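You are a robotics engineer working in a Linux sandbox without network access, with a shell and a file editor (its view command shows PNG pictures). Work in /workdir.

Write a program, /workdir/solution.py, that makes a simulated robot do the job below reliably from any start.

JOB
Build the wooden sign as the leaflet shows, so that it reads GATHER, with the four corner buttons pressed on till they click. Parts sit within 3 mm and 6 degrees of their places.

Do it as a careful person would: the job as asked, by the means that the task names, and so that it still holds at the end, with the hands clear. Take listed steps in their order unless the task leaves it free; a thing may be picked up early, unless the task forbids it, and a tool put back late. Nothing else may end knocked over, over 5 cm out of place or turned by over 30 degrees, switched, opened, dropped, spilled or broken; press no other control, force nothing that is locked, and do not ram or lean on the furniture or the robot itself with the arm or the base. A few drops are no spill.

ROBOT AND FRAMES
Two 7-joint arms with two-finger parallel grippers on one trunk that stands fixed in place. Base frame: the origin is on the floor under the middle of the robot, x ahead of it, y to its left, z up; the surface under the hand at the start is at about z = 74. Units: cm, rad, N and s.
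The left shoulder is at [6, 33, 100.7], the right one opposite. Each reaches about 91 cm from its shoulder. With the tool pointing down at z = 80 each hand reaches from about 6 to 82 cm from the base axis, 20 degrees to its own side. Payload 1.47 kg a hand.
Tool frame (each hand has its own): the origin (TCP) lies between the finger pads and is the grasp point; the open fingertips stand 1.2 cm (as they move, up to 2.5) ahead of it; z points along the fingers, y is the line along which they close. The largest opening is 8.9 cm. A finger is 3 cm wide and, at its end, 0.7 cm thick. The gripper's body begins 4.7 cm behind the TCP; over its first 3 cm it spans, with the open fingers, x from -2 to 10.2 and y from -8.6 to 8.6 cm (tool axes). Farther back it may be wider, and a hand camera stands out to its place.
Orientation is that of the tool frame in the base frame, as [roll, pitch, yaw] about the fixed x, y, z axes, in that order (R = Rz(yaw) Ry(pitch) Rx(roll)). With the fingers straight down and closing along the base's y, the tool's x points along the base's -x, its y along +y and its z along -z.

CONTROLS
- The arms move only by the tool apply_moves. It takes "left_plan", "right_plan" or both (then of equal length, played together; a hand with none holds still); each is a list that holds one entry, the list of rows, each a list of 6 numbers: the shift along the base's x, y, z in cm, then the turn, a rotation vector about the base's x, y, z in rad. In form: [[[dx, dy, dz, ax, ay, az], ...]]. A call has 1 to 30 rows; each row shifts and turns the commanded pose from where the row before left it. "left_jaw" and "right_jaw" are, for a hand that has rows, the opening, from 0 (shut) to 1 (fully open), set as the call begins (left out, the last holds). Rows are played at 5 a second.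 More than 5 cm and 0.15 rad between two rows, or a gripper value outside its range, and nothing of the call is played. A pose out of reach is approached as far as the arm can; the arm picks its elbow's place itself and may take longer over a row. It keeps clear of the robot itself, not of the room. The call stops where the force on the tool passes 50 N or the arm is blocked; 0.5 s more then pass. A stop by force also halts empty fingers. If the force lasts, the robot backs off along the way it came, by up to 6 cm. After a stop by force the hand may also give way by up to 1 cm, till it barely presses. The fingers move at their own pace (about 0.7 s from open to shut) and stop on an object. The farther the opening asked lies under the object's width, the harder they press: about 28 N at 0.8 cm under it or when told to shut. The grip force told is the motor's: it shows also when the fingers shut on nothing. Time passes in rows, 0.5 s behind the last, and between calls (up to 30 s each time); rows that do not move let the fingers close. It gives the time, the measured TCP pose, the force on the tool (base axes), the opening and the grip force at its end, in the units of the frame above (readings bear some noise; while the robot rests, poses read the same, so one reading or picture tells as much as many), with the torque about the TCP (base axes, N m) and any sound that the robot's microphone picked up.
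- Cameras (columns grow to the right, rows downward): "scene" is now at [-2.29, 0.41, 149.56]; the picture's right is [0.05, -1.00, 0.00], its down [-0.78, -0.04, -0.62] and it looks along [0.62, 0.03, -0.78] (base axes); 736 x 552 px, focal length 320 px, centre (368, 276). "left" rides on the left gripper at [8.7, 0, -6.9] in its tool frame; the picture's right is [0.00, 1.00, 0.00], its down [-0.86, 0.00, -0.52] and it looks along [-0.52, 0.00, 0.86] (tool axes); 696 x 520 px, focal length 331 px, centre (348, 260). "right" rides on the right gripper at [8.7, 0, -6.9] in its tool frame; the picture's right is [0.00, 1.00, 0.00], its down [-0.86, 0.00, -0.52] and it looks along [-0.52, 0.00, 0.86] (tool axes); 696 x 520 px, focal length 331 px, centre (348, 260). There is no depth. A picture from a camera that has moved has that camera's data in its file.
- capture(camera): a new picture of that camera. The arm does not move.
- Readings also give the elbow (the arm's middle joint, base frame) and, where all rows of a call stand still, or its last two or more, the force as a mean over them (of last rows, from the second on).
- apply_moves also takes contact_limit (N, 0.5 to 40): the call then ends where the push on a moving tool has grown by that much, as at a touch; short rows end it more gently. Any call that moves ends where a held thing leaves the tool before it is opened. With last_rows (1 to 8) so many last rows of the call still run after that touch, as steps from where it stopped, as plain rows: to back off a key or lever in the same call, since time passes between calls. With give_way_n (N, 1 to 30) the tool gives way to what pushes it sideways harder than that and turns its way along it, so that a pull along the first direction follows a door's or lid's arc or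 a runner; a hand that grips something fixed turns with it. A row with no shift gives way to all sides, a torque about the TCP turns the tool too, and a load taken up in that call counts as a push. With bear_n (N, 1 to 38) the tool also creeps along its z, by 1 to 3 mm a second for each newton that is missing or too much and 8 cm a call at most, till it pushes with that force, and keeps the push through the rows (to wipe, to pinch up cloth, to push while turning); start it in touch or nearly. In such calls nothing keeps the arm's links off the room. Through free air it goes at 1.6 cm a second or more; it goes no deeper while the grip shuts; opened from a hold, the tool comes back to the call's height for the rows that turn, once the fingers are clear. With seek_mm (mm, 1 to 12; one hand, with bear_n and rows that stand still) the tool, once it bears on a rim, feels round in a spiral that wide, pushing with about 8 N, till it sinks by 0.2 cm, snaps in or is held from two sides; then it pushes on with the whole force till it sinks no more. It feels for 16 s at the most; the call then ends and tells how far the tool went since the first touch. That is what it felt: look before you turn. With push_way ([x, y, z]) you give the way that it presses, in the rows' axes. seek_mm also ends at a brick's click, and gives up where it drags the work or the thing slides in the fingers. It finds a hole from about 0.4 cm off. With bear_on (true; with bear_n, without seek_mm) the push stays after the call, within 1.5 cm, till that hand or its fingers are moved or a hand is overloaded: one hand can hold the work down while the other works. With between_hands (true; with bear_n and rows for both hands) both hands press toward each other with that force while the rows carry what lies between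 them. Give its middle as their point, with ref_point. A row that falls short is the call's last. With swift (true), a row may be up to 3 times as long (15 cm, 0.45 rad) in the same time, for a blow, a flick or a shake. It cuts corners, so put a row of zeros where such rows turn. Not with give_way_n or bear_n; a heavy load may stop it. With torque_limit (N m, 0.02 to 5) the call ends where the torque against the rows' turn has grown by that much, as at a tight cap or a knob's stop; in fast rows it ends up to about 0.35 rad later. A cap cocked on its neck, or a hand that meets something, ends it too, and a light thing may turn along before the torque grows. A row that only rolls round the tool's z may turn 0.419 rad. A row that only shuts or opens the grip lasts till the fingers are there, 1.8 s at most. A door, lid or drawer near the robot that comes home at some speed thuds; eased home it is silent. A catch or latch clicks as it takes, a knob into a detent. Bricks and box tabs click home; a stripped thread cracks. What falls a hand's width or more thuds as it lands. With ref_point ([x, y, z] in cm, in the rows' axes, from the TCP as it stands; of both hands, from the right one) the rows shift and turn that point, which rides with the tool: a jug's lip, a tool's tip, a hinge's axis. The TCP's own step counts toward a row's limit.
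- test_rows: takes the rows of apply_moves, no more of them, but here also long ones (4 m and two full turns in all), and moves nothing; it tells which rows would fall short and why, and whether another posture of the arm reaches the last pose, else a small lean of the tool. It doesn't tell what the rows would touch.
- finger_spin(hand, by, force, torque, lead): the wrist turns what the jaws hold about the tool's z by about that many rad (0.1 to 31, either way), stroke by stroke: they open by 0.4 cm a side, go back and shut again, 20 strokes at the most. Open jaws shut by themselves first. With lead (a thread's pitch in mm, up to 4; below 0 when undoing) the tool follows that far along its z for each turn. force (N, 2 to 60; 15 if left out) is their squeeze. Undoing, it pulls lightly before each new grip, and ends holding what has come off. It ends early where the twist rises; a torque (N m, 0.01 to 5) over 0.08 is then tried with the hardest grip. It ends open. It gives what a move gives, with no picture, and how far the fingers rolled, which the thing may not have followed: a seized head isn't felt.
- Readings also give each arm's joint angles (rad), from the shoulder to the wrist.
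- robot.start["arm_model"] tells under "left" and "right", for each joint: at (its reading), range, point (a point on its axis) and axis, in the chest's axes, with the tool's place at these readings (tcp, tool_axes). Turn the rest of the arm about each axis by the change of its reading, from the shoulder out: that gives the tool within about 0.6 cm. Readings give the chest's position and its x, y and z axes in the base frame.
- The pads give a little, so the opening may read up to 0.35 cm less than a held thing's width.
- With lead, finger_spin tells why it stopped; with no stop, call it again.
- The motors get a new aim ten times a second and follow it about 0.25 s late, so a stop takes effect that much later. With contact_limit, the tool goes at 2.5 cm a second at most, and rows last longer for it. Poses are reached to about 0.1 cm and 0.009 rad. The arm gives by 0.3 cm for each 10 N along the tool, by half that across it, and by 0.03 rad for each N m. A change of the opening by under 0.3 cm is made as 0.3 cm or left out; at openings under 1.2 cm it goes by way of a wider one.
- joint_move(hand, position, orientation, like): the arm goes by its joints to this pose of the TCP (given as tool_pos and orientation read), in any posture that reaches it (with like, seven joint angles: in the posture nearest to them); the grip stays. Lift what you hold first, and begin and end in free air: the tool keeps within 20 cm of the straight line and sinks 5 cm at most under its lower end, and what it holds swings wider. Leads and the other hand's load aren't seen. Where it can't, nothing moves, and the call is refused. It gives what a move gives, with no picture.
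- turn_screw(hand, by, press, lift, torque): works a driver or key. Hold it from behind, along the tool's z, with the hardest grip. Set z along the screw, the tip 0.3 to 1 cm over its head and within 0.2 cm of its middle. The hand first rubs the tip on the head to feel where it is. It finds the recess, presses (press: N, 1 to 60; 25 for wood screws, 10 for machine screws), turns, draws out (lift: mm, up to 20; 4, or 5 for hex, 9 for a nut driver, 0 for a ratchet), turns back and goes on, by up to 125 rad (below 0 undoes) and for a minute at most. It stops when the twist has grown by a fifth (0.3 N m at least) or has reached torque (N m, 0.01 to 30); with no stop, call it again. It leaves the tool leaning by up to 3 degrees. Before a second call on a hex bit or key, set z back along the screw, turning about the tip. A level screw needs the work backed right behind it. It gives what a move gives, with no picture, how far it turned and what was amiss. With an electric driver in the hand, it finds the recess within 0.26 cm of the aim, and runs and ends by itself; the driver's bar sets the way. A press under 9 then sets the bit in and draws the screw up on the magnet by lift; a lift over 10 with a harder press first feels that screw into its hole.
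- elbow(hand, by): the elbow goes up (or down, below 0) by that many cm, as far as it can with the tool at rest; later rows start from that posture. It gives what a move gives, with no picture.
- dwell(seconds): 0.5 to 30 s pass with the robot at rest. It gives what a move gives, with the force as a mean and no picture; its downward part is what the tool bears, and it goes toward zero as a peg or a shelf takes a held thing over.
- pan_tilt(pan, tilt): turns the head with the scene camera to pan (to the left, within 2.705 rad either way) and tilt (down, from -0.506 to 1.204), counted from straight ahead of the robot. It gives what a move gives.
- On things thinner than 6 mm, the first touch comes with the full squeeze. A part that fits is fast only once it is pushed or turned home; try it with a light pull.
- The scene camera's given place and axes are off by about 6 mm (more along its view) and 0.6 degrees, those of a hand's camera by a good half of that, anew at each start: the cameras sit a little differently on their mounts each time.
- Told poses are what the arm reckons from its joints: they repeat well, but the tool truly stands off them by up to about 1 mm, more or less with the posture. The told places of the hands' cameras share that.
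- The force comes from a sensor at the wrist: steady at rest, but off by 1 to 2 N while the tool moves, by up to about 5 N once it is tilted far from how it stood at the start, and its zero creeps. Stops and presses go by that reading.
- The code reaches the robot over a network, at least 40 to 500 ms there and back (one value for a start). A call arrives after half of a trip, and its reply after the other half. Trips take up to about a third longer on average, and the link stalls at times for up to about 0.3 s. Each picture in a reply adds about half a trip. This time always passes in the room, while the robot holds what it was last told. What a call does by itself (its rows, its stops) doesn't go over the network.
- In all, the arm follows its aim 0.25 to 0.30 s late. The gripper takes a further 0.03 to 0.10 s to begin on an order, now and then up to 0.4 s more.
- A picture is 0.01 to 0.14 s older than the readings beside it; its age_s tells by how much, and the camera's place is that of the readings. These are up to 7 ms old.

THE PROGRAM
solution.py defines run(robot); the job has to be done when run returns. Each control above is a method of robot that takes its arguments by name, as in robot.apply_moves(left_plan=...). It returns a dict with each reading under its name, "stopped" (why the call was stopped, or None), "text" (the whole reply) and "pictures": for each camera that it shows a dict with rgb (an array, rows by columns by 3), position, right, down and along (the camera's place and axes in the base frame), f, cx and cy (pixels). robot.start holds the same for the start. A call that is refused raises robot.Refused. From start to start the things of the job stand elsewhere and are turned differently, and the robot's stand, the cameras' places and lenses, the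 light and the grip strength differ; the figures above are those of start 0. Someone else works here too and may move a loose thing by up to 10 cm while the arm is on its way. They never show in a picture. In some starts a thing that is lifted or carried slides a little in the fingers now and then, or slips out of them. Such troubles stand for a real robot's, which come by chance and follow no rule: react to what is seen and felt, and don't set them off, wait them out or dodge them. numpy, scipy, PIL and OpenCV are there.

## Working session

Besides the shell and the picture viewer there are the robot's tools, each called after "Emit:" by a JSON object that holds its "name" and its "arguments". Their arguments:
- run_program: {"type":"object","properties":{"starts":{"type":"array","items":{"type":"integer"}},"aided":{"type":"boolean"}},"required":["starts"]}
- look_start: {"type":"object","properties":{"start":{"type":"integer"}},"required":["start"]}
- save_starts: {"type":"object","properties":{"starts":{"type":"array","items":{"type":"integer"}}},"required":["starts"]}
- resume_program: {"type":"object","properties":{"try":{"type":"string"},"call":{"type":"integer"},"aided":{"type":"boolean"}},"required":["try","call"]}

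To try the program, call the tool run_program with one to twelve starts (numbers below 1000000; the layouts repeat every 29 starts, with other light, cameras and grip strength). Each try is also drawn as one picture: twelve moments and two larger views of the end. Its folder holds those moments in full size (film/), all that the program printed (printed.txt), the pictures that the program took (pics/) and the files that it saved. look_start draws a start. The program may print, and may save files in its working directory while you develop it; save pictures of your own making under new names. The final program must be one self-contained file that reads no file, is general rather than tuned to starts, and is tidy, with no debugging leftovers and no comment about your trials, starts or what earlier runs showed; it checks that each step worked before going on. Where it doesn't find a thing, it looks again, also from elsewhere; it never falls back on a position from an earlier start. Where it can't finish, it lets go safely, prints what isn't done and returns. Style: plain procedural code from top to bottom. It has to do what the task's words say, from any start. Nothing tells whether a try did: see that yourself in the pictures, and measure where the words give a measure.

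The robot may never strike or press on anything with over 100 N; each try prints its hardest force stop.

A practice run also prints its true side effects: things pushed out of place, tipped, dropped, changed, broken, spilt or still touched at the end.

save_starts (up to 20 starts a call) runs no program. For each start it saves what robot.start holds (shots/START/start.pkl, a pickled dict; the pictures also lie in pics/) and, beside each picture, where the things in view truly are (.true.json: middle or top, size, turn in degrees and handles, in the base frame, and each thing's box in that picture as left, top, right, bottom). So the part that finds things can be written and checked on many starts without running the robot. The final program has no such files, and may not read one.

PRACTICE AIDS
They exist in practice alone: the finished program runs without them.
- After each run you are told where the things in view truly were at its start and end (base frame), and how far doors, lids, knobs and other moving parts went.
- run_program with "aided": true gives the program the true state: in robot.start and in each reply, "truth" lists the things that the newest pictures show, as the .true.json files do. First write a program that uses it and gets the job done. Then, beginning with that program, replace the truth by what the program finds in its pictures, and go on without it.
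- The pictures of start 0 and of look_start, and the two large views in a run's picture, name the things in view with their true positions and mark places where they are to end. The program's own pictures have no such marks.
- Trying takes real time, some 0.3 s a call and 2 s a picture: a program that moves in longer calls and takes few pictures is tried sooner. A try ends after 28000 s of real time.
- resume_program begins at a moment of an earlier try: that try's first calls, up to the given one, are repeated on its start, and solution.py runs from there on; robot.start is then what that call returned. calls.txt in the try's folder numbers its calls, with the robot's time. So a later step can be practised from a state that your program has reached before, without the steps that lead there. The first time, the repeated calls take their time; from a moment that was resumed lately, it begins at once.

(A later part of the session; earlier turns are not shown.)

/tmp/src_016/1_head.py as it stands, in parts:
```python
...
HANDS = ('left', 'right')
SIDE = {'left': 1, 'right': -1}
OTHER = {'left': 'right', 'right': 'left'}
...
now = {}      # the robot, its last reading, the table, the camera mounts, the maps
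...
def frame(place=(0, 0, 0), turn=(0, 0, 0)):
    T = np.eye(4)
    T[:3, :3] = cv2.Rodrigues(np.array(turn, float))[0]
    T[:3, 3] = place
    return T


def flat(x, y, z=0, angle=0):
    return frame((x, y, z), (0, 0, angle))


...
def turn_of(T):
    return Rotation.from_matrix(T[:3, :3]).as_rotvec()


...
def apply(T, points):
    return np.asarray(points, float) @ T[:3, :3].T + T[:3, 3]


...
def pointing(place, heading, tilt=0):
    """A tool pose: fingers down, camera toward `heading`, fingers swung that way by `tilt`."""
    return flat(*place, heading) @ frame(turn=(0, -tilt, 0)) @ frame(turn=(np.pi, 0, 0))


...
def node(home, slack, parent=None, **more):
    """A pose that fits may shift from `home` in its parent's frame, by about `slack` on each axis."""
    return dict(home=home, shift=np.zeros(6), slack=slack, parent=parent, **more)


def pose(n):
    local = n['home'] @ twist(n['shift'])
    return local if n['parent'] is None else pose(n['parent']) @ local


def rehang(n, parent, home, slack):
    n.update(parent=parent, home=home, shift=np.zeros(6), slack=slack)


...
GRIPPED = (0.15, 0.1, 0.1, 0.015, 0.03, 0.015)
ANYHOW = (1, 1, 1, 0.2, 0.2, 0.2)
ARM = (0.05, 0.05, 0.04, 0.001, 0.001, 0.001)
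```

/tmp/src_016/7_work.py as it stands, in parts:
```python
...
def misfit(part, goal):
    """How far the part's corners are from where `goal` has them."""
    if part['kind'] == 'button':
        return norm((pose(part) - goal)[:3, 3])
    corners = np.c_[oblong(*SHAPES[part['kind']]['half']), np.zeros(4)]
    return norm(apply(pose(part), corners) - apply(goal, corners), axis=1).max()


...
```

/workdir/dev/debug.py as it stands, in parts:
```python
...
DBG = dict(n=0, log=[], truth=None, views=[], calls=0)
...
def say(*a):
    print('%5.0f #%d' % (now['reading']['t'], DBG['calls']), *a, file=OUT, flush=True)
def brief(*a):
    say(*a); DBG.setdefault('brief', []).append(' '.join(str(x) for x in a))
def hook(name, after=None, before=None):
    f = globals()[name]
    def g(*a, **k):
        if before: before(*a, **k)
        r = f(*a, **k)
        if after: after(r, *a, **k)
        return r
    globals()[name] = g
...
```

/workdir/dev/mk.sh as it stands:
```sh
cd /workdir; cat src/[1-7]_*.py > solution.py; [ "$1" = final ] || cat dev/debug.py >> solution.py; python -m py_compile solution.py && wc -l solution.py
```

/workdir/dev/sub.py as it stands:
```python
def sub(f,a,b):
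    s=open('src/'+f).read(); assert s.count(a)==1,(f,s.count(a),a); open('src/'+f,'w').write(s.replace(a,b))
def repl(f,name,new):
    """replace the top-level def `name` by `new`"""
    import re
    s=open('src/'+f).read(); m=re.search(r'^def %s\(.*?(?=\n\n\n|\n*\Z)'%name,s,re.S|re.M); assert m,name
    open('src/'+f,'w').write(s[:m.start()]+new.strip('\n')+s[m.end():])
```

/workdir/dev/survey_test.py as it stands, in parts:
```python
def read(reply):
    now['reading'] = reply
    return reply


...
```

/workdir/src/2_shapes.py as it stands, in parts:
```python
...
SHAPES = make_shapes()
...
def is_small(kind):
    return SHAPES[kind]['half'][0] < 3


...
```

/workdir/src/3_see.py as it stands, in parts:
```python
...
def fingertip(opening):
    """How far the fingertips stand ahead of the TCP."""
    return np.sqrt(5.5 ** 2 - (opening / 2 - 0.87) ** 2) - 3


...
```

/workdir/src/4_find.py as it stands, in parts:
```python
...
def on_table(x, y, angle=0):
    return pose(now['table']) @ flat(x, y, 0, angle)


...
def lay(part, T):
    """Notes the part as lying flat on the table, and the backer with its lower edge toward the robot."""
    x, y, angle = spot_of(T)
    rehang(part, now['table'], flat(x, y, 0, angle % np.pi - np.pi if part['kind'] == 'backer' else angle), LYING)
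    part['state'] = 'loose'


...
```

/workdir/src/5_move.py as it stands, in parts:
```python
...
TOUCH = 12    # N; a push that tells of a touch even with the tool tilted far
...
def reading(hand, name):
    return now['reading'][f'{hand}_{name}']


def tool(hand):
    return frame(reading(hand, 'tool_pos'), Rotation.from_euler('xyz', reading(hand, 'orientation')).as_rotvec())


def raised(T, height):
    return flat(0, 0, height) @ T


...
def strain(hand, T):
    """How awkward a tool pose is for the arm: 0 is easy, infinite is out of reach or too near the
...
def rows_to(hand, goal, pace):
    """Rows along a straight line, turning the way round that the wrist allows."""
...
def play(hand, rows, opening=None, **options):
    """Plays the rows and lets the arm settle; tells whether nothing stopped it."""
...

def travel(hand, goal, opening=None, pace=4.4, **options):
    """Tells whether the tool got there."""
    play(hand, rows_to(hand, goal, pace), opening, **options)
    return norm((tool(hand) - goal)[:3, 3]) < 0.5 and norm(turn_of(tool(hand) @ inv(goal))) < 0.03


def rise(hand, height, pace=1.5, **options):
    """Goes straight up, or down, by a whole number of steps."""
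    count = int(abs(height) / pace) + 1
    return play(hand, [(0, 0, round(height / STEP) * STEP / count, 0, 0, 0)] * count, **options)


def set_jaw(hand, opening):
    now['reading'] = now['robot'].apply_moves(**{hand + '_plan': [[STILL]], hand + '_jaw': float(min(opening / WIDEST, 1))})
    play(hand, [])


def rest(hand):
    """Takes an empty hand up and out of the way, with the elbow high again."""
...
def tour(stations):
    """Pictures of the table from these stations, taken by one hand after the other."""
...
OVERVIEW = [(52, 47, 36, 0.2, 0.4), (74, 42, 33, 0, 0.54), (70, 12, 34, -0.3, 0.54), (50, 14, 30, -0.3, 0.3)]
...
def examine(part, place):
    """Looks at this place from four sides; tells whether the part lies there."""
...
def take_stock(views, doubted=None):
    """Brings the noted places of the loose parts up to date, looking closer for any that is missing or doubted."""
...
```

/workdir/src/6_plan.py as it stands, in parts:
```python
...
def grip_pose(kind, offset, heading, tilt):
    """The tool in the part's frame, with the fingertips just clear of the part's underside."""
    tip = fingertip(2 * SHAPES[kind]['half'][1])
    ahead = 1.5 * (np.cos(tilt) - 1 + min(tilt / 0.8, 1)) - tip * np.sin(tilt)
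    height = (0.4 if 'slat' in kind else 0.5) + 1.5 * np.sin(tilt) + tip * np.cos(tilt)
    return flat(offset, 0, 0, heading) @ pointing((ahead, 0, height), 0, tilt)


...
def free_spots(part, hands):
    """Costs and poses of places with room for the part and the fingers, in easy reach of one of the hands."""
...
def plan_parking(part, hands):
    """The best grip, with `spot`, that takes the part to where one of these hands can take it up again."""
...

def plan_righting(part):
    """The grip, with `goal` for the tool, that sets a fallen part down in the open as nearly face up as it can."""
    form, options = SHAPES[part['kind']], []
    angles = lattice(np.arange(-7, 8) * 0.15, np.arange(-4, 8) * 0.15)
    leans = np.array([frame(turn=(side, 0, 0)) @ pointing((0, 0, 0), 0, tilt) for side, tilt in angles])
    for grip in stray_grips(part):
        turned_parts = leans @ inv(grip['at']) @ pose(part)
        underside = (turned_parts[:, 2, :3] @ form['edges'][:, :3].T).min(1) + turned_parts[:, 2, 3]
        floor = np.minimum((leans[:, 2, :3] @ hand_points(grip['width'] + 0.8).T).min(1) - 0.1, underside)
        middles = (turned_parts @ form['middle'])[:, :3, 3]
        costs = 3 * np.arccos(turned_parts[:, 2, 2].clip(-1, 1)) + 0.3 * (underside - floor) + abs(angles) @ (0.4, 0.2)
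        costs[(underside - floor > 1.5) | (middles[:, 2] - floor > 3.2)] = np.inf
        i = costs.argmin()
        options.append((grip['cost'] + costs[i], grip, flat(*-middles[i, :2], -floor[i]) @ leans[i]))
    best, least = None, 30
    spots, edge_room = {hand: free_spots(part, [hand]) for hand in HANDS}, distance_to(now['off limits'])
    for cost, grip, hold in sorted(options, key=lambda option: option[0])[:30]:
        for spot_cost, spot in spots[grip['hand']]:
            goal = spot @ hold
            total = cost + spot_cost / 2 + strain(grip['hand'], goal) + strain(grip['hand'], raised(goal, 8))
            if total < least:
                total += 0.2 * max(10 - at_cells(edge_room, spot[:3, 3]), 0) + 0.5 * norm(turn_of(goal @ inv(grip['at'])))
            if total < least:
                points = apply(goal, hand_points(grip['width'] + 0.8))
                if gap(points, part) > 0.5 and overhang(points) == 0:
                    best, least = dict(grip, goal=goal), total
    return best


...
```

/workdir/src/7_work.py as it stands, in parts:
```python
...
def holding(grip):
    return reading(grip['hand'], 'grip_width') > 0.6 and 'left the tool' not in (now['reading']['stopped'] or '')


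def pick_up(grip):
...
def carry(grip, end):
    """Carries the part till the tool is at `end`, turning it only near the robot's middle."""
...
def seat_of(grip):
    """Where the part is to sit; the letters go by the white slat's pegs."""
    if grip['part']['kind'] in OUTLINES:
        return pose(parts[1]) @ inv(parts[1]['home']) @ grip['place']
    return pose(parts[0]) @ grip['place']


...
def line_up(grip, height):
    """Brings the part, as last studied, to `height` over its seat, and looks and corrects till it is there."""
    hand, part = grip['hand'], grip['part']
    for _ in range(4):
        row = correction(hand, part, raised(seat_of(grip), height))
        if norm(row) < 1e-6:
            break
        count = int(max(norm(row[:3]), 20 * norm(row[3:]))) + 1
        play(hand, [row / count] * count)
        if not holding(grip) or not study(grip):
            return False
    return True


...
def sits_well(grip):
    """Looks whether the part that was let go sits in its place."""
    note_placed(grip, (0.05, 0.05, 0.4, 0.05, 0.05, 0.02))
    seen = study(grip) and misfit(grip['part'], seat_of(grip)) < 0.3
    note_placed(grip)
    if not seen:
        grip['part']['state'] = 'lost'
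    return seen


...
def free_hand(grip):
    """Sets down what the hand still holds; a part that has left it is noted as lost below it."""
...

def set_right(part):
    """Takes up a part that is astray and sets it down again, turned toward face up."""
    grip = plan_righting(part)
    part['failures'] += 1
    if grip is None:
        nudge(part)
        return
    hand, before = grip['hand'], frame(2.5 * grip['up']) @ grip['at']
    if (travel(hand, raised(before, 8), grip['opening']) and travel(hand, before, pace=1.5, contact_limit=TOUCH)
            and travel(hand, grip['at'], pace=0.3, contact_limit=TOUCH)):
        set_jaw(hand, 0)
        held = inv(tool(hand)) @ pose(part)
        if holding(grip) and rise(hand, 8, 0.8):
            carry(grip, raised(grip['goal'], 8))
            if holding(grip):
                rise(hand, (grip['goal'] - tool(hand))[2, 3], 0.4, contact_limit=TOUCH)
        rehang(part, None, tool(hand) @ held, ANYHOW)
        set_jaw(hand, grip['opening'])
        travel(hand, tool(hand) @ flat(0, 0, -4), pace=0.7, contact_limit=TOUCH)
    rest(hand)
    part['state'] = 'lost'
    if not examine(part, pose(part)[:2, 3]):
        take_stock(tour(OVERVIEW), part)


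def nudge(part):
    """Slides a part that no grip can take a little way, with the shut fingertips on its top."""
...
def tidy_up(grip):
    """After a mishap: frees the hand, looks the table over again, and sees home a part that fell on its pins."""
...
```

```bash
cd /workdir; grep -B1 -h "NOT SEATED teal" runs/019*/dbg.txt | grep study | cut -c1-95; echo; grep -B3 "put_on .* False" runs/019_start52/dbg.txt | cut -c1-220 | tail -9; echo; grep -B4 -A1 "SINK FAILED" runs/019_start45/dbg.txt runs/019_start49/dbg.txt -h| cut -c1-220;  grep -h INSPECT runs/019*/dbg.txt | python -c "
import sys,re
for l in sys.stdin: print(min(re.findall(r'(\w+) (0\.\d+)',l),key=lambda a:a[1]),end='')"
```

```text
  416 #233   study True v [70, 71] err [-0.012  0.018  0.222] [ 1.61 -0.63  0.05] inhand [-0.01
  448 #250   study True v [72, 73] err [-0.022  0.009  0.267] [ 1.54 -0.81  0.03] inhand [-0.02
  526 #289   study True v [86, 87] err [-0.019 -0.003  0.252] [ 1.27 -0.78  0.02] inhand [-0.01
  558 #306   study True v [88, 89] err [-0.031  0.004  0.215] [ 1.77 -0.59  0.03] inhand [-0.03
  473 #229   study True v [67, 68] err [-0.022  0.046  0.217] [ 3.69 -0.3  -0.03] inhand [-0.02
  509 #246   study True v [69, 70] err [-0.013  0.024  0.178] [ 2.65 -0.36 -0.01] inhand [-0.01
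  602 #285   study True v [83, 84] err [-0.042  0.026  0.231] [ 3.22 -0.41 -0.04] inhand [-0.04
  641 #302   study True v [85, 86] err [-0.022  0.011  0.143] [ 2.83 -0.19  0.01] inhand [-0.02
  403 #238   study True v [73, 74] err [-0.114  0.02   0.167] [1.18 0.24 0.13] inhand [-0.114  
  435 #255   study True v [75, 76] err [-0.119  0.001  0.152] [1.43 0.23 0.17] inhand [-0.119  
  513 #294   study True v [89, 90] err [-0.117 -0.001  0.169] [2.02 0.19 0.09] inhand [-0.117 -
  545 #311   study True v [91, 92] err [-0.118  0.     0.152] [1.89 0.22 0.18] inhand [-0.118  

 1190 #624   jaw right 0 4.52
 1192 #625   picked G 4.52 [-0.077, -0.009, -0.007, 2.492, -0.012, 0.656, 0.482]
 1199 #628   study False v [195] err [0.469 0.136 4.281] [ 0.18 -0.79  0.19] inhand [0.279 0.025 0.04 ] [ 0.12 -0.62  0.09] agree 0.34 0.91 sign [ 56.211   0.016 -89.099]
 1199 #628   put_on G False
--
 1566 #815   SLIP ['E'] [56.08, -22.5, 83.08]
 1566 #815   play right 21 [ 0.034 35.23  -0.064  0.002  0.002  2.169] {} z 83.08 F [0.3, 1.0, -0.1] T [-0.15, 0.05, -0.02] w 0.0 stopped in row 12 (right hand): the held thing left the tool; the commanded
 1566 #815   TRAVEL SHORT right [56.054 -7.03  83.006] [  0.026 -15.47    0.074] [-0.002 -0.007 -0.951] [0.042, 0.319, 0.176, 2.054, -0.087, 0.771, -0.363] stopped in row 12 (right hand): the held thing left the tool; th
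 1566 #815   put_on E False

  679 #421   study True v [134] err [0.048 0.023 1.408] [ 0.39  0.28 -0.34] inhand [ 0.061 -0.031  0.042] [0.15 0.33 0.01] agree 0.77 0.84 sign [ 60.043  -1.962 -89.552]
  680 #423   study True v [135] err [0.044 0.008 1.288] [-0.27  0.48 -0.38] inhand [ 0.051 -0.041  0.026] [-0.01  0.56 -0.02] agree 0.83 0.83 sign [ 60.024  -1.972 -89.541]
  687 #424   play left 26 [ 0.  0. -1.  0.  0.  0.] {'contact_limit': 12} z 81.26 F [-3.9, 2.9, 9.4] T [-0.03, 0.11, 0.01] w 1.98 
  687 #425   study True v [136] err [-0.012  0.011  0.829] [-0.37  0.63 -0.34] inhand [ 0.045 -0.042  0.04 ] [-0.08  0.57 -0.01] agree 0.81 0.85 sign [ 60.05   -1.98  -89.565]
  687 #425   SINK FAILED button
  689 #427   study True v [137] err [-0.036 -0.056  1.557] [-0.35  0.49 -0.34] inhand [ 0.024 -0.042  0.03 ] [-0.08  0.55 -0.01] agree 0.79 0.83 sign [ 60.042  -1.972 -89.549]
--
  760 #467   study True v [148] err [0.024 0.04  2.97 ] [ 0.11 -0.    0.18] inhand [-0.01  -0.024  0.012] [-0.01  0.13 -0.01] agree 0.87 0.83 sign [ 56.036   0.111 -79.755]
  761 #469   study True v [149] err [-0.022  0.059  2.204] [0.15 0.05 0.21] inhand [-0.016 -0.024  0.018] [ 0.01  0.16 -0.01] agree 0.86 0.83 sign [ 56.057   0.117 -79.757]
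  774 #471   play right 57 [ 0.   0.  -2.3  0.   0.   0. ] {'contact_limit': 12} z 79.5 F [0.3, 0.4, -0.5] T [-0.09, 0.01, 0.02] w 2.0 stopped in row 26 (right hand): the force on the tool changed by as much as
  774 #472   study True v [150] err [-0.025  0.017  0.612] [-0.12  0.66 -0.  ] inhand [-0.014 -0.026 -0.007] [-0.14  0.76 -0.03] agree 0.87 0.80 sign [ 56.058   0.121 -79.653]
  774 #472   SINK FAILED short rail
  777 #474   study True v [151] err [0.019 0.013 2.989] [-0.09  0.78  0.09] inhand [-0.015 -0.023 -0.004] [-0.09  0.8   0.  ] agree 0.89 0.78 sign [ 56.068   0.137 -79.698]
('bu', '0.80')('te', '0.74')('bu', '0.81')('bu', '0.76')('te', '0.62')('bu', '0.79')('bu', '0.82')('bu', '0.81')
```

```bash
cd /workdir && python - <<'E'
exec(open('dev/sub.py').read())
sub('7_work.py','''    """Looks whether the part that was let go sits in its place."""
''','''    """Looks whether the part that was let go sits in its place. The dark gap beside a teal slat
    makes it look wider, and so higher, than it is."""
''')
sub('7_work.py',"misfit(grip['part'], seat_of(grip)) < 0.3\n    note_placed","misfit(grip['part'], seat_of(grip)) < (0.7 if grip['part']['kind'] == 'teal slat' else 0.35)\n    note_placed")
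E
sh dev/mk.sh; grep -n "PICK\|SLIP\|TIDY\|put_on\|DRAWN" runs/013_start7/dbg.txt | cut -c1-170 | head -20; wc -l runs/013_start7/calls.txt
```

```text
1774 solution.py
3:   84 #42 PICK long rail left [53.174  9.59   1.693] hold [0.    0.    2.998] tilt 0.00 askew False cost 0.0 0.0 open 3.2 [58.    55.    -2.749] None
11:  149 #64 PICK short rail right [ 72.613 -14.418   2.848] hold [2.    0.    2.998] tilt 0.00 askew False cost 0.3 0.0 open 3.2 [ 51.    -33.      2.749] None
19:  185 #86 PICK A right [ 55.069 -18.479   1.474] hold [0.    0.    2.811] tilt 0.00 askew False cost 0.0 0.0 open 5.8 [ 51.   -40.     1.44] None
30:  256 #122 DRAWN [60.117 -2.104 -1.391]
31:  284 #142 PICK white slat left [59.236 37.541  0.072] hold [0.    0.    2.661] tilt 0.00 askew False cost 0.0 0.0 open 6.1 False 0
48:  340 #192   put_on white slat True
49:  351 #197 PICK teal slat left [57.949 29.793  0.002] hold [2.    0.    2.661] tilt 0.00 askew False cost 0.2 0.0 open 6.1 False 0.7
63:  401 #236   put_on teal slat True
64:  412 #241 PICK teal slat left [66.615 49.861  0.295] hold [1.    0.    2.661] tilt 0.00 askew False cost 0.1 0.0 open 6.1 False 0.7
80:  468 #286   put_on teal slat True
81:  478 #291 PICK long rail right [45.797  8.999  1.501] hold [0.    0.    2.998] tilt 0.00 askew False cost 0.0 0.0 open 3.2 False 0
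97:  533 #334   put_on long rail True
98:  543 #338 PICK long rail left [57.875 55.005 -2.747] hold [0.    0.    2.998] tilt 0.00 askew False cost 0.0 0.0 open 3.2 False 0
115:  599 #386   put_on long rail True
116:  610 #391 PICK short rail right [ 50.99  -32.992   2.748] hold [2.    0.    2.998] tilt 0.00 askew False cost 0.3 0.0 open 3.2 False 0
143:  673 #439   put_on short rail True
144:  680 #442 PICK short rail right [ 67.305 -21.886   0.002] hold [2.    0.    2.998] tilt 0.00 askew False cost 0.3 0.0 open 3.2 False 0
196:  777 #519   put_on short rail False
197:  777 #519 TIDY short rail held
202:  830 #554 PICK short rail right [ 68.986 -23.022   0.003] hold [2.    0.    2.998] tilt 0.00 askew False cost 0.3 0.0 open 3.2 False 0
664 runs/013_start7/calls.txt
```

```bash
cd /workdir && sed -n 144,215p runs/013_start7/dbg.txt | grep -v study | cut -c1-200 | head -40; cat dev/inject_off.py | head -3
```

```text
  680 #442 PICK short rail right [ 67.305 -21.886   0.002] hold [2.    0.    2.998] tilt 0.00 askew False cost 0.3 0.0 open 3.2 False 0
  683 #444   home_in short rail v [155] 0.69 [ 67.301 -21.871   0.003]
  690 #448   play right 7 [ 0.  0. -2.  0.  0.  0.] {'contact_limit': 6} z 76.98 F [-0.2, 0.2, 0.0] T [-0.02, -0.02, -0.02] w 3.17 None
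  694 #451   picked short rail 2.02 [0.131, 0.728, 0.059, 1.393, -0.049, 1.023, 0.201]
  711 #466   play right 9 [ 0.   0.  -0.8  0.   0.   0. ] {'contact_limit': 8} z 80.92 F [-0.2, 0.3, -0.1] T [-0.03, -0.04, -0.01] w 2.02 None
  714 #468   play right 7 [ 0.   0.  -1.7  0.   0.   0. ] {'contact_limit': 8} z 79.87 F [-0.5, 0.2, 0.0] T [-0.04, -0.04, -0.01] w 2.02 stopped in row 9 (right hand): the force on the tool changed by
  714 #469   SINK FAILED short rail
  726 #478   play right 9 [ 0.   0.  -0.8  0.   0.   0. ] {'contact_limit': 8} z 80.92 F [-0.1, -0.1, 0.1] T [0.02, 0.0, -0.01] w 2.02 None
  728 #480   play right 7 [ 0.   0.  -1.6  0.   0.   0. ] {'contact_limit': 8} z 80.4 F [-0.2, 0.0, 0.1] T [-0.03, -0.04, -0.02] w 2.02 stopped in row 6 (right hand): the force on the tool changed by 
  728 #481   SINK FAILED short rail
  744 #494   play right 9 [ 0.   0.  -0.8  0.   0.   0. ] {'contact_limit': 8} z 81.06 F [-0.1, 0.2, -0.1] T [-0.02, -0.01, -0.02] w 2.02 None
  746 #496   play right 8 [ 0.   0.  -1.8  0.   0.   0. ] {'contact_limit': 8} z 80.42 F [-0.3, 0.0, -0.1] T [0.01, -0.04, -0.03] w 2.02 stopped in row 6 (right hand): the force on the tool changed by
  746 #497   SINK FAILED short rail
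  754 #502   play right 9 [ 0.   0.  -0.8  0.   0.   0. ] {'contact_limit': 8} z 80.95 F [-0.2, 0.3, 0.1] T [-0.05, -0.02, -0.02] w 2.02 None
  757 #504   play right 7 [ 0.   0.  -1.7  0.   0.   0. ] {'contact_limit': 8} z 79.36 F [0.5, 0.2, 2.5] T [-0.05, 0.19, 0.0] w 2.02 None
  759 #505   play right 6 [ 0.   0.  -0.5  0.   0.   0. ] {'contact_limit': 8} z 79.11 F [-0.5, 0.1, 5.7] T [-0.11, 0.33, 0.0] w 2.02 None
  759 #506   SINK FAILED short rail
  772 #515   play right 8 [ 0.   0.  -0.8  0.   0.   0. ] {'contact_limit': 8} z 80.84 F [-0.2, 0.3, -0.2] T [-0.05, -0.04, -0.01] w 2.02 None
  774 #517   play right 7 [ 0.   0.  -1.7  0.   0.   0. ] {'contact_limit': 8} z 80.31 F [-0.2, 0.1, 0.0] T [-0.06, -0.01, 0.01] w 2.02 stopped in row 6 (right hand): the force on the tool changed by 
  774 #518   SINK FAILED short rail
  777 #519   put_on short rail False
  777 #519 TIDY short rail held
  786 #523   play right 15 [ 0.   0.  -5.7  0.   0.   0. ] {'contact_limit': 5} z 77.54 F [-0.2, 0.2, -0.2] T [-0.03, -0.02, -0.01] w 2.02 None
  788 #524   play right 6 [ 0.   0.  -0.6  0.   0.   0. ] {'contact_limit': 4} z 77.2 F [-0.3, 0.2, 0.6] T [-0.04, -0.06, -0.02] w 2.02 stopped in row 7 (right hand): the force on the tool changed by 
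  795 #530   home_in short rail v [189] 0.75 [ 68.995 -23.002   0.004]
  795 #530   put_down short rail True
  830 #554 PICK short rail right [ 68.986 -23.022   0.003] hold [2.    0.    2.998] tilt 0.00 askew False cost 0.3 0.0 open 3.2 False 0
  833 #556   home_in short rail v [198] 0.75 [ 68.992 -22.982   0.004]
  840 #560   play right 7 [ 0.   0.  -2.1  0.   0.   0. ] {'contact_limit': 6} z 76.96 F [0.0, 0.3, 0.1] T [-0.05, 0.01, 0.0] w 3.17 None
  844 #563   play right 5 [0.  0.  6.2 0.  0.  0. ] {} z 83.17 F [-0.1, 0.3, 0.0] T [-0.03, -0.01, -0.02] w 0.0 stopped in row 7 (right hand): the held thing left the tool; the commanded pose is now t
  844 #563 PICK FAILED short rail 0.0 [0.129, 0.785, 0.033, 1.292, -0.026, 1.063, 0.157]
  844 #563 TIDY short rail held
  880 #588   home_in short rail v [206, 205, 202] 0.18 [ 69.995 -19.746   0.003]
  880 #588   home_in short rail v [206, 205, 202] 0.24 [ 72.222 -19.736   0.005]
  880 #588   home_in short rail v [206, 204, 205] 0.22 [ 68.164 -19.742   0.002]
  880 #588   home_in short rail v [206, 205, 202] 0.09 [ 73.957 -19.723   0.007]
  880 #588   home_in short rail v [206, 204, 205] 0.03 [ 66.475 -19.74   -0.001]
  880 #588   home_in short rail v [204, 205, 200] 0.21 [ 50.352 -54.6    -0.001]
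  880 #588   search short rail False [ 50.352 -54.6    -0.001]
  927 #616   home_in short rail v [217, 206, 205] 0.22 [ 69.973 -19.726   0.005]
# drops parts on purpose, to exercise the recovery
INJ = dict(rng=np.random.RandomState(), done=set(), n=0)
_carry_over = carry_over
```

```bash
cd /workdir && cp -r src /tmp/src_019 && python - <<'E'
exec(open('dev/sub.py').read())
sub('5_move.py','''def travel(hand, goal, opening=None, pace=4.4, **options):
    """Tells whether the tool got there."""
    play(hand, rows_to(hand, goal, pace), opening, **options)
    return norm((tool(hand) - goal)[:3, 3]) < 0.5 and norm(turn_of(tool(hand) @ inv(goal))) < 0.03
''','''def row_to(hand, goal):
    return np.r_[(goal - tool(hand))[:3, 3], turn_of(goal @ inv(tool(hand)))]


def is_at(hand, goal):
    return norm(row_to(hand, goal)[:3]) < 0.5 and norm(row_to(hand, goal)[3:]) < 0.03


def small_steps(row):
    count = int(max(norm(row[:3]), 20 * norm(row[3:]))) + 1
    return [row / count] * count


def travel(hand, goal, opening=None, pace=4.4, **options):
    """Tells whether the tool got there."""
    play(hand, rows_to(hand, goal, pace), opening, **options)
    return is_at(hand, goal)


def glide(hand, goal, **options):
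    """Like travel, but slowly and by the shortest turn, for a tool that leans sideways."""
    play(hand, small_steps(row_to(hand, goal)), **options)
    return is_at(hand, goal)
''')
sub('7_work.py','''        count = int(max(norm(row[:3]), 20 * norm(row[3:]))) + 1
        play(hand, [row / count] * count)
''','''        play(hand, small_steps(row))
''')
sub('6_plan.py','''def plan_righting(part):
    """The grip, with `goal` for the tool, that sets a fallen part down in the open as nearly face up as it can."""
    form, options = SHAPES[part['kind']], []
''','''def needs_both_hands(part):
    """Whether it is a slat or rail that lies face down; one hand cannot lean far enough to roll that over."""
    return not is_small(part['kind']) and pose(part)[2, 2] < -0.65


def plan_righting(part):
    """The grip, with `goal` for the tool, that sets a fallen part down in the open as nearly face up
    as it can, or just level if that needs both hands."""
    form, up, options = SHAPES[part['kind']], -1 if needs_both_hands(part) else 1, []
''')
sub('6_plan.py',"""        costs = 3 * np.arccos(turned_parts[:, 2, 2].clip(-1, 1)) + 0.3 * (underside - floor) + abs(angles) @ (0.4, 0.2)
""","""        costs = 3 * np.arccos(up * turned_parts[:, 2, 2].clip(-1, 1)) + abs(angles) @ (0.4, 0.2)
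        costs += (0.3 if is_small(part['kind']) else 1.2) * (underside - floor)
""")
repl('7_work.py','set_right','''def turn_over(grip, held):
    """Passes a part that is held face down to the other hand, which takes it from the opposite side
    and sets it down face up; tells whether that hand got it."""
    hand, taker, part = grip['hand'], OTHER[grip['hand']], grip['part']
    meeting = raised(on_table(52, 0), 17)
    way = 0 if held[0, 0] > 0 else np.pi
    face_down, on_edge = (meeting @ frame(turn=(roll, 0, 0)) @ flat(0, 0, 0, way) for roll in (np.pi, SIDE[hand] * np.pi / 2))
    along = apply(inv(held), (0, 0, fingertip(grip['width'])))[0]
    second = dict(part=part, hand=taker, askew=False, hold=grip_pose(part['kind'], along - np.copysign(4.5, along), way, 0))
    take = on_edge @ second['hold']
    aside = {each: pointing(meeting[:3, 3] + (0, 16 * SIDE[each], 0), 0) for each in HANDS}
    if (carry(grip, face_down @ inv(held)) and glide(hand, on_edge @ inv(held))
            and travel(taker, aside[taker], grip['width'] + 1.5) and glide(taker, take @ flat(0, 0, -7))
            and glide(taker, take, contact_limit=TOUCH)):
        set_jaw(taker, 0)
    taken = abs(reading(taker, 'grip_width') - grip['width']) < 0.3
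    keeper, leaver = (taker, hand) if taken else (hand, taker)
    set_jaw(leaver, grip['width'] + 1.5)
    if norm(row_to(leaver, meeting)[:3]) < 25:
        glide(leaver, tool(leaver) @ flat(0, 0, -7))
        glide(leaver, aside[leaver])
    rest(leaver)
    glide(keeper, pointing(meeting[:3, 3], 0))
    if taken:
        rehang(part, node(tool(taker), ARM, hand=taker), inv(second['hold']), GRIPPED)
        part['state'] = 'held'
        free_hand(second)
    return taken


def set_right(part):
    """Takes up a part that is astray and sets it down again, turned toward face up."""
    grip = plan_righting(part)
    part['failures'] += 1
    if grip is None:
        nudge(part)
        return
    hand, before = grip['hand'], frame(2.5 * grip['up']) @ grip['at']
    if (travel(hand, raised(before, 8), grip['opening']) and travel(hand, before, pace=1.5, contact_limit=TOUCH)
            and travel(hand, grip['at'], pace=0.3, contact_limit=TOUCH)):
        set_jaw(hand, 0)
        held = inv(tool(hand)) @ pose(part)
        lifted = holding(grip) and rise(hand, 8, 0.8)
        if not (lifted and needs_both_hands(part) and turn_over(grip, held)):
            if holding(grip):
                carry(grip, raised(grip['goal'], 8))
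            if holding(grip):
                rise(hand, (grip['goal'] - tool(hand))[2, 3], 0.4, contact_limit=TOUCH)
            rehang(part, None, tool(hand) @ held, ANYHOW)
            set_jaw(hand, grip['opening'])
            travel(hand, tool(hand) @ flat(0, 0, -4), pace=0.7, contact_limit=TOUCH)
    for each in HANDS:
        rest(each)
    part['state'] = 'lost'
    if not examine(part, pose(part)[:2, 3]):
        take_stock(tour(OVERVIEW), part)
''')
E
cat > dev/inject.py <<'E'
# exercises the righting of rails and slats
hook('glide', lambda r, h, g, **k: say('  glide', h, r, row_to(h, g), reading(h, 'joint angles'), reading(h, 'wrist_force'), reading(h, 'elbow'), now['reading']['stopped']))
hook('turn_over', lambda r, g, h: brief('TURN OVER', g['part']['kind'], g['hand'], r))
def settle(part):
    for _ in range(4):
        brief('STATE', part['kind'], part['state'], pose(part)[:3, 2])
        if part['state'] != 'astray': return
        set_right(part)
def fake(part):
    m = SHAPES[part['kind']]['middle']
    rehang(part, None, pose(part) @ m @ frame(turn=(np.pi, 0, 0)) @ inv(m), ANYHOW); part['state'] = 'astray'
    set_right(part)
def to_side(part):
    grip = plan_parking(part, HANDS)
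    if not pick_up(grip): return tidy_up(grip)
    hand, taker = grip['hand'], OTHER[grip['hand']]
    M = pointing((52, 0, 91), 0)
    carry(grip, M)
    glide(hand, frame((52, 0, 91), (-SIDE[hand] * np.pi / 2, 0, 0)) @ pointing((0, 0, 0), 0))
    mid = (tool(hand) @ part['home'] @ SHAPES[part['kind']]['middle'])[:3, 3]
    mid[0] = 52 + (5.5 if mid[0] >= 52 else -5.5)
    take = pointing(mid + (0, 0, 2.2), 0)
    travel(taker, raised(take, 10), 3.2); ok = glide(taker, take, contact_limit=TOUCH); set_jaw(taker, 0)
    set_jaw(hand, 3.5); glide(hand, tool(hand) @ flat(0, 0, -8)); glide(hand, pointing((52, 20 * SIDE[hand], 91), 0)); rest(hand)
    g = dict(grip, hand=taker)
    spot = [s for _, s in free_spots(part, [taker]) if strain(taker, s @ pointing((0, 0, 3), 0)) < .1 and s[0, 3] > 50][0]
    carry(g, spot @ pointing((0, 0, 10), 0)); rise(taker, -7, .4, contact_limit=5); set_jaw(taker, 3); rest(taker)
    lay(part, spot); part['state'] = 'lost'; examine(part, spot[:2, 3])
def fill(slot):
    now['keep clear'] = 0 * now['off limits']
    pick = lambda kind: min((p for p in parts if p['kind'] == kind), key=lambda p: pose(p)[0, 3] * (1 if 'short' in kind else -1))
    for kind in ['short rail', ['long rail', 'white slat'][np.random.RandomState().randint(2)]]:
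        part = pick(kind); fake(part); settle(part)
    for kind in ['short rail', 'long rail']:
        part = pick(kind)
        if part['state'] == 'loose': to_side(part); settle(part)
    print('\n'.join(x[:110] for x in DBG.get('brief', [])[10:]))
    return False
E
sh dev/mk.sh
```

```text
1832 solution.py
```

Emit:
{"name": "run_program", "arguments": {"starts": [2,4]}}

```text
start 2: the program ran to its end; ended at 1725 s after 626 calls; force stops 0; side effects: none; picture: runs/020_start2/film.png
truly, at the start (base frame, cm): sign backer middle [67.6, -4.2, 76.2], turned -91.0 degrees; teal slat middle [63.8, 20.2, 74.5], turned 3.0 degrees; long frame rail middle [47.5, -1.9, 74.8], turned -89.0 degrees; short frame rail middle [69.7, -24.3, 74.8], turned -95.0 degrees; teal slat middle [57.0, 40.9, 74.5], turned -7.0 degrees; long frame rail middle [53.7, -2.5, 74.8], turned -86.0 degrees; short frame rail middle [83.6, -39.1, 74.8], turned 64.0 degrees; red letter middle [52.8, -55.1, 74.8], turned 34.0 degrees; orange letter middle [44.2, -24.7, 74.8], turned 153.0 degrees; yellow letter middle [60.1, -37.4, 74.8], turned -88.0 degrees; green letter middle [69.6, -35.0, 74.8], turned -176.0 degrees; blue letter middle [54.7, -25.4, 74.8], turned 2.0 degrees; purple letter middle [52.0, -31.9, 74.8], turned -78.0 degrees; white slat middle [60.2, 27.9, 74.8], turned 0.0 degrees; gold corner button middle [54.8, -41.3, 74.8], turned 83.0 degrees; gold corner button middle [49.1, -42.9, 74.8], turned -120.0 degrees
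truly, at the end (base frame, cm): sign backer middle [67.6, -4.2, 76.2], turned -91.0 degrees; teal slat middle [63.8, 20.2, 74.5], turned 3.0 degrees; long frame rail middle [47.5, -1.9, 74.8], turned -89.0 degrees; short frame rail middle [66.9, -25.1, 74.8], turned 90.0 degrees; teal slat middle [57.0, 40.9, 74.5], turned -7.0 degrees; long frame rail middle [53.0, -1.7, 74.8], turned 90.0 degrees; short frame rail middle [83.6, -39.1, 74.8], turned 64.0 degrees; red letter middle [52.8, -55.1, 74.8], turned 34.0 degrees; orange letter middle [44.2, -24.7, 74.8], turned 153.0 degrees; yellow letter middle [60.1, -37.4, 74.8], turned -88.0 degrees; green letter middle [69.6, -35.0, 74.8], turned -176.0 degrees; blue letter middle [54.7, -25.4, 74.8], turned 2.0 degrees; purple letter middle [52.0, -31.9, 74.8], turned -78.0 degrees; white slat middle [58.2, 28.9, 74.8], turned 0.0 degrees; gold corner button middle [54.8, -41.3, 74.8], turned 83.0 degrees; gold corner button middle [49.0, -42.3, 74.8], turned -119.0 degrees
TURN OVER white slat right True
STATE white slat loose [0.    0.001 1.   ]
STATE short rail astray [-0.002 -1.     0.003]
STATE short rail astray [ 0.002 -0.001 -1.   ]
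  BLOCKED left the arm was blocked; the commanded pose is now the measured 
TURN OVER short rail left False
STATE short rail astray [ 0.001 -0.003 -1.   ]
  TRAVEL SHORT left [53.479 35.054 77.118] [0.081 0.076 1.182] [ 0.008 -0.011  0.007] [0.049, 0.244, -0.07, 2.
STATE short rail astray [ 0.002  0.001 -1.   ]
TURN OVER short rail left True
STATE long rail astray [-1.     0.003  0.005]
STATE long rail astray [-0.168  0.986  0.003]
STATE long rail astray [-0.155  0.988  0.   ]
STATE long rail astray [-0.004  0.007 -1.   ]
TURN OVER long rail right True
Not done: white slat, teal slat, teal slat, long rail, long rail, short rail, short rail, button, button, button, button, G, A, T, H, E, R
TURN OVER short rail right True
STATE short rail astray [ 0.001 -0.002 -1.   ]
TURN OVER short rail left True
STATE short rail loose [0.    0.001 1.   ]
  put_down white slat False
  put_down white slat False
  put_down white slat False
TURN OVER white slat left True
STATE white slat astray [-0.002  0.001 -1.   ]
  put_down white slat False
placed 0 pics 81 cpu 281

start 4: the program ran to its end; ended at 971 s after 360 calls; force stops 0; side effects: none; picture: runs/020_start4/film.png
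truly, at the start (base frame, cm): sign backer middle [65.0, 17.4, 76.2], turned -100.0 degrees; teal slat middle [59.2, 39.4, 74.5], turned 3.0 degrees; long frame rail middle [45.8, 16.7, 74.8], turned 81.0 degrees; short frame rail middle [66.5, -5.3, 74.8], turned -89.0 degrees; teal slat middle [60.4, 65.4, 74.5], turned 164.0 degrees; long frame rail middle [51.7, 16.0, 74.8], turned -90.0 degrees; short frame rail middle [71.1, -11.1, 74.8], turned -91.0 degrees; red letter middle [83.5, -30.0, 74.8], turned -18.0 degrees; orange letter middle [44.0, -21.9, 74.8], turned -97.0 degrees; yellow letter middle [53.0, -25.8, 74.8], turned -178.0 degrees; green letter middle [58.5, -13.0, 74.8], turned 55.0 degrees; blue letter middle [67.8, -15.9, 74.8], turned 89.0 degrees; purple letter middle [51.1, -4.6, 74.8], turned 9.0 degrees; white slat middle [66.3, 48.9, 74.8], turned 8.0 degrees; gold corner button middle [86.1, -20.6, 74.8], turned -72.0 degrees; gold corner button middle [73.5, -20.4, 74.8], turned 0.0 degrees
truly, at the end (base frame, cm): sign backer middle [65.0, 17.4, 76.2], turned -100.0 degrees; teal slat middle [59.2, 39.4, 74.5], turned 3.0 degrees; long frame rail middle [45.8, 16.7, 74.8], turned 81.0 degrees; short frame rail middle [73.6, -3.3, 74.8], turned -87.0 degrees; teal slat middle [60.4, 65.4, 74.5], turned 164.0 degrees; long frame rail middle [53.6, 18.1, 75.0], turned 87.0 degrees; short frame rail middle [11.8, 14.9, 5.4], turned 81.0 degrees; red letter middle [83.5, -30.0, 74.8], turned -18.0 degrees; orange letter middle [44.0, -21.9, 74.8], turned -97.0 degrees; yellow letter middle [53.0, -25.8, 74.8], turned -178.0 degrees; green letter middle [58.5, -13.0, 74.8], turned 55.0 degrees; blue letter middle [67.8, -15.9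, 74.8], turned 89.0 degrees; purple letter middle [51.1, -4.6, 74.8], turned 9.0 degrees; white slat middle [66.3, 48.9, 74.8], turned 8.0 degrees; gold corner button middle [86.1, -20.6, 74.8], turned -72.0 degrees; gold corner button middle [73.5, -20.4, 74.8], turned 0.0 degrees
STATE long rail astray [ 1.    -0.03  -0.001]
STATE long rail astray [ 1.     0.008 -0.   ]
Not done: white slat, teal slat, teal slat, long rail, long rail, short rail, short rail, button, button, button, button, G, A, T, H, E, R
  TRAVEL SHORT right [66.487 -5.328 76.801] [0.083 0.358 1.119] [ 0.014 -0.008  0.005] [0.304, 0.899, 0.19, 1.
STATE short rail loose [-0.  0.  1.]
  put_down long rail False
TURN OVER long rail left True
STATE long rail astray [-0.003  0.004 -1.   ]
TURN OVER long rail right True
STATE long rail loose [-0.  0.  1.]
STATE short rail lost [-0.  0.  1.]
STATE long rail astray [-0.992  0.128 -0.   ]
STATE long rail astray [ 1.    -0.02  -0.001]
placed 0 pics 58 cpu 196
```

```bash
cd /workdir && grep -v "SOUND\|home_in\|search" runs/020_start2/dbg.txt | awk '/STATE white slat loose/{f=1} f' | cut -c1-215 | grep -v "play .*contact_limit.: 12} z .* w [0-9.]* $" | head -90
```

```text
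  699 #264 STATE white slat loose [0.    0.001 1.   ]
  699 #264 PICK short rail right [ 64.992 -29.088   0.39 ] hold [2.    0.    2.998] tilt 0.00 askew False cost 0.6 0.0 open 3.2 [ 65.    -28.      0.524] None
  731 #272   jaw right 0 2.01
  734 #273   picked short rail 2.01 [0.096, 0.616, -0.021, 1.578, 0.014, 0.951, -0.319]
  748 #278   glide right True [-0.01  -0.01   0.06   0.     0.003 -0.002] [-0.164, 0.567, 0.401, 2.087, 1.623, 1.3, -1.077] [0.3, -0.9, -0.4] [25.9, -34.21, 122.81] None
  756 #280   glide left True [ 0.02  -0.011  0.014  0.002 -0.002 -0.002] [0.222, 0.178, 0.454, 1.95, -0.089, 1.035, 0.716] [0.6, 0.1, 0.7] [15.09, 28.59, 128.7] None
  759 #282   jaw left 0 1.61
  764 #285   glide right True [ 0.01  -0.03   0.048 -0.     0.     0.   ] [-0.283, 0.532, 0.321, 2.126, 1.487, 1.431, -1.061] [0.0, -1.0, 0.2] [24.89, -36.8, 123.39] None
  772 #287   glide right True [-0.06   0.18  -0.01   0.004 -0.004 -0.003] [0.049, 0.096, 0.229, 2.1, -0.03, 0.953, 0.29] [0.2, -0.6, 0.4] [13.79, -31.4, 129.4] None
  785 #292   play left 18 [ 0.  0. -7.  0.  0.  0.] {'contact_limit': 5} z 77.24 F [0.6, 0.2, 1.1] T [-0.01, 0.1, 0.0] w 1.61 stopped in row 19 (left hand): the force on the tool changed by as much as 
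  814 #307   EXAMINED short rail astray v [37, 38, 39, 40] mid [54.617 34.941 74.938] up [-0.002 -1.     0.003] agree 0.84 []
  814 #307 STATE short rail astray [-0.002 -1.     0.003]
  814 #307 RIGHTING short rail left at [53.462 34.95  76.837] z [ 0.    -0.003 -1.   ] goal [44.74  16.883 78.425] z [-0.647  0.564 -0.513] tip 90 -> 38 cost 0.4
  842 #312   jaw left 0 1.61
  893 #334   EXAMINED short rail astray v [41, 42, 43, 44] mid [39.774 18.681 74.776] up [ 0.002 -0.001 -1.   ] agree 0.89 []
  893 #334 STATE short rail astray [ 0.002 -0.001 -1.   ]
  893 #334 RIGHTING short rail left at [39.228 17.664 76.825] z [ 0.002 -0.001 -1.   ] goal [52.847 35.002 76.786] z [-0.    -0.001 -1.   ] tip 180 -> 180 cost 0.2
  921 #339   jaw left 0 2.01
  937 #344   BLOCKED left the arm was blocked; the commanded pose is now the measured 
  937 #344   play left 32 [-0.06   1.273 -1.231 -1.565 -0.002  0.004] {} z 91.05 F [0.0, -0.1, 0.5] T [0.14, 0.0, -0.02] w 2.01 stopped in row 2 (left hand): the arm was blocked; the commanded pose is no
  937 #344   glide left False [ 0.06   0.213 -0.081 -0.09  -0.002  0.005] [-0.901, 1.084, 1.293, 2.194, 0.986, 0.56, -0.829] [0.0, -0.1, 0.5] [26.51, 50.7, 113.08] stopped in row 2 (left hand): the arm was blocked; 
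  950 #350   glide left True [-0.21  -0.19  -0.071  0.002  0.003  0.   ] [0.117, 0.429, 0.588, 1.723, -0.267, 1.068, 0.792] [0.3, 0.3, 0.6] [21.7, 28.21, 125.5] None
  950 #350 TURN OVER short rail left False
  994 #371   EXAMINED short rail astray v [45, 46, 47, 48] mid [54.042 35.047 74.738] up [ 0.001 -0.003 -1.   ] agree 0.89 []
  994 #371 STATE short rail astray [ 0.001 -0.003 -1.   ]
  994 #371 RIGHTING short rail left at [53.479 35.054 77.118] z [ 0.296 -0.003 -0.955] goal [54.44  35.002 77.117] z [ 0.295 -0.001 -0.955] tip 180 -> 180 cost 0.5
 1019 #374   play left 9 [ 0.029 -0.006 -2.552  0.001  0.004 -0.002] {'contact_limit': 12} z 78.3 F [-0.1, -0.1, 3.8] T [0.06, 0.12, 0.0] w 3.72 stopped in row 9 (left hand): the force on the tool changed by as much
 1019 #374   TRAVEL SHORT left [53.479 35.054 77.118] [0.081 0.076 1.182] [ 0.008 -0.011  0.007] [0.049, 0.244, -0.07, 2.491, 0.168, 0.096, -0.175] stopped in row 9 (left hand): the force on the tool changed by as m
 1048 #389   EXAMINED short rail astray v [49, 50, 51, 52] mid [49.468 36.375 74.746] up [ 0.002  0.001 -1.   ] agree 0.93 []
 1048 #389 STATE short rail astray [ 0.002  0.001 -1.   ]
 1048 #389 RIGHTING short rail left at [48.311 36.377 76.792] z [ 0.002  0.001 -1.   ] goal [52.847 35.002 76.786] z [-0.    -0.001 -1.   ] tip 180 -> 180 cost 0.3
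 1075 #394   jaw left 0 2.01
 1092 #399   glide left True [-0.035 -0.034 -0.104  0.001  0.001  0.003] [-0.192, 0.529, 0.4, 2.136, 1.609, 1.321, -1.084] [0.3, 0.0, 0.7] [25.01, 34.59, 123.49] None
 1103 #402   glide right True [-0.144 -0.028 -0.005 -0.002  0.     0.002] [-0.307, 0.611, 0.311, 1.993, 1.436, 1.449, -0.998] [0.2, -1.0, 0.0] [26.4, -37.8, 121.81] None
 1107 #403   glide right True [ 0.006 -0.098  0.01   0.007  0.    -0.   ] [-0.206, 0.623, 0.377, 1.983, 1.539, 1.326, -1.009] [0.2, -1.1, 0.1] [27.02, -35.37, 121.6] None
 1109 #405   jaw right 0 2.01
 1114 #408   glide left True [ 0.054  0.03  -0.01  -0.     0.    -0.   ] [-0.295, 0.496, 0.326, 2.169, 1.487, 1.435, -1.065] [0.2, 0.0, 0.9] [24.0, 36.71, 124.11] None
 1122 #410   glide left True [-0.13   0.16  -0.021  0.004  0.     0.   ] [0.103, 0.138, 0.262, 2.051, -0.04, 0.956, 0.386] [0.4, 0.1, 0.6] [14.91, 30.69, 129.0] None
 1134 #414   glide right True [ 0.16   0.06  -0.011 -0.002 -0.005  0.003] [0.524, 0.37, 0.113, 1.73, -0.044, 1.049, 0.656] [0.2, -0.4, 0.6] [19.1, -24.79, 126.09] None
 1147 #419   play right 7 [ 0.   0.  -0.7  0.   0.   0. ] {'contact_limit': 6.0} z 76.99 F [0.2, -0.3, 2.2] T [0.05, 0.11, -0.01] w 2.01 
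 1154 #425   put_down short rail True
 1154 #425 TURN OVER short rail left True
 1183 #439   EXAMINED short rail loose v [54, 55, 56, 57] mid [ 66.808 -25.093  74.771] up [0.    0.001 1.   ] agree 0.85 []
 1183 #439 PICK long rail right [53.663 -2.494  1.634] hold [0.    0.    2.998] tilt 0.00 askew False cost 0.0 0.0 open 3.2 [54.    -3.     1.571] None
 1211 #447   jaw right 0 2.01
 1213 #448   picked long rail 2.01 [0.463, 0.476, 0.122, 1.81, -0.077, 0.86, -1.012]
 1227 #452   glide right True [ 0.01   0.03  -0.03   0.001 -0.     0.002] [0.089, 0.525, 0.117, 2.094, 1.707, 1.422, -1.061] [0.1, -0.9, -0.4] [25.08, -30.7, 123.39] None
 1236 #454   glide left True [-0.02  -0.012 -0.123  0.004  0.004 -0.004] [0.278, 0.485, 0.332, 1.515, -0.166, 1.166, 0.642] [0.4, 0.3, 0.8] [22.89, 26.4, 124.3] None
 1238 #456   jaw left 0 1.61
 1243 #459   glide right True [ 0.026 -0.09   0.044 -0.     0.     0.   ] [0.003, 0.504, 0.005, 2.126, 1.574, 1.562, -1.061] [0.2, -0.7, 0.4] [24.79, -32.88, 123.8] None
 1252 #461   glide right True [ 0.     0.16  -0.04  -0.004  0.004  0.002] [0.34, 0.086, -0.07, 2.11, 0.012, 0.941, 0.265] [0.3, -0.5, 0.7] [13.41, -30.8, 129.41] None
 1267 #467   play left 18 [ 0.  0. -7.  0.  0.  0.] {'contact_limit': 5} z 77.66 F [0.6, 0.3, 1.8] T [0.08, 0.09, 0.05] w 1.61 stopped in row 19 (left hand): the force on the tool changed by as much as 
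 1301 #482   EXAMINED long rail astray v [60, 61, 62, 63] mid [54.897  2.415 75.445] up [-1.     0.003  0.005] agree 0.91 []
 1301 #482 STATE long rail astray [-1.     0.003  0.005]
 1301 #482 RIGHTING long rail right at [54.907  2.358 77.344] z [-0.005  0.03  -1.   ] goal [ 62.108 -46.492  77.858] z [-0.056  0.786 -0.615] tip 90 -> 38 cost 0.0
 1333 #487   jaw right 0 1.61
 1385 #510   EXAMINED long rail astray v [64, 65, 66, 67] mid [ 61.94  -43.51   74.956] up [-0.168  0.986  0.003] agree 0.91 []
 1385 #510 STATE long rail astray [-0.168  0.986  0.003]
 1385 #510 RIGHTING long rail right at [ 61.946 -43.515  76.855] z [-0.003  0.003 -1.   ] goal [ 60.108 -46.492  77.859] z [-0.056  0.786 -0.615] tip 90 -> 38 cost 0.2
 1416 #515   jaw right 0 1.61
 1470 #540   EXAMINED long rail astray v [68, 69, 70, 71] mid [ 59.942 -43.884  74.954] up [-0.155  0.988  0.   ] agree 0.89 []
 1470 #540 STATE long rail astray [-0.155  0.988  0.   ]
 1470 #540 RIGHTING long rail right at [ 62.379 -43.503  76.847] z [-0.003 -0.    -1.   ] goal [ 63.533 -47.14   78.086] z [-0.056  0.786 -0.615] tip 90 -> 38 cost 0.4
 1501 #545   jaw right 0 1.61
 1556 #570   EXAMINED long rail astray v [72, 73, 74, 75] mid [ 60.455 -42.469  74.777] up [-0.004  0.007 -1.   ] agree 0.85 []
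 1556 #570 STATE long rail astray [-0.004  0.007 -1.   ]
 1556 #570 RIGHTING long rail right at [ 65.301 -41.569  76.813] z [-0.004  0.007 -1.   ] goal [ 66.756 -44.724  76.831] z [-0.    -0.001 -1.   ] tip 180 -> 180 cost 0.5
 1586 #575   jaw right 0 2.01
 1606 #582   glide right True [-0.052  0.055  0.005  0.008  0.003  0.001] [-0.227, 0.677, 0.45, 1.918, 1.525, 1.257, -0.991] [0.1, -1.0, -0.2] [28.0, -35.7, 120.61] None
 1617 #585   glide left True [-0.06   0.068 -0.037  0.001  0.007  0.   ] [-0.269, 0.532, 0.255, 2.11, 1.468, 1.484, -1.058] [0.7, 0.0, 0.8] [24.87, 36.8, 123.41] None
 1621 #586   glide left True [ 0.12   0.018 -0.002  0.002 -0.002 -0.   ] [-0.171, 0.548, 0.33, 2.101, 1.587, 1.372, -1.063] [0.7, 0.2, 0.7] [25.5, 34.69, 123.08] None
 1624 #588   jaw left 0 2.01
 1628 #591   glide right True [ 0.055 -0.02  -0.006 -0.     0.    -0.   ] [-0.332, 0.646, 0.391, 1.95, 1.429, 1.375, -0.976] [-0.2, -0.9, 0.4] [26.99, -38.11, 121.2] None
 1637 #593   glide right True [-0.05  -0.12  -0.061 -0.004  0.001  0.002] [0.119, 0.133, 0.244, 2.054, -0.037, 0.955, 0.384] [0.3, -0.6, 0.7] [14.7, -30.69, 129.09] None
 1649 #597   glide left True [ 0.11  -0.12   0.009 -0.002  0.004 -0.002] [0.525, 0.367, 0.112, 1.737, -0.051, 1.04, 0.658] [1.1, 0.6, 0.6] [19.02, 24.79, 126.21] None
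 1663 #602   play left 7 [ 0.   0.  -0.7  0.   0.   0. ] {'contact_limit': 6.0} z 77.13 F [-0.3, 1.2, 4.8] T [0.14, 0.2, 0.03] w 2.01 
 1670 #608   put_down long rail True
 1670 #608 TURN OVER long rail right True
 1703 #622   EXAMINED long rail loose v [77, 78, 79, 80] mid [52.952 -1.713 74.76 ] up [0.    0.001 1.   ] agree 0.78 []
```

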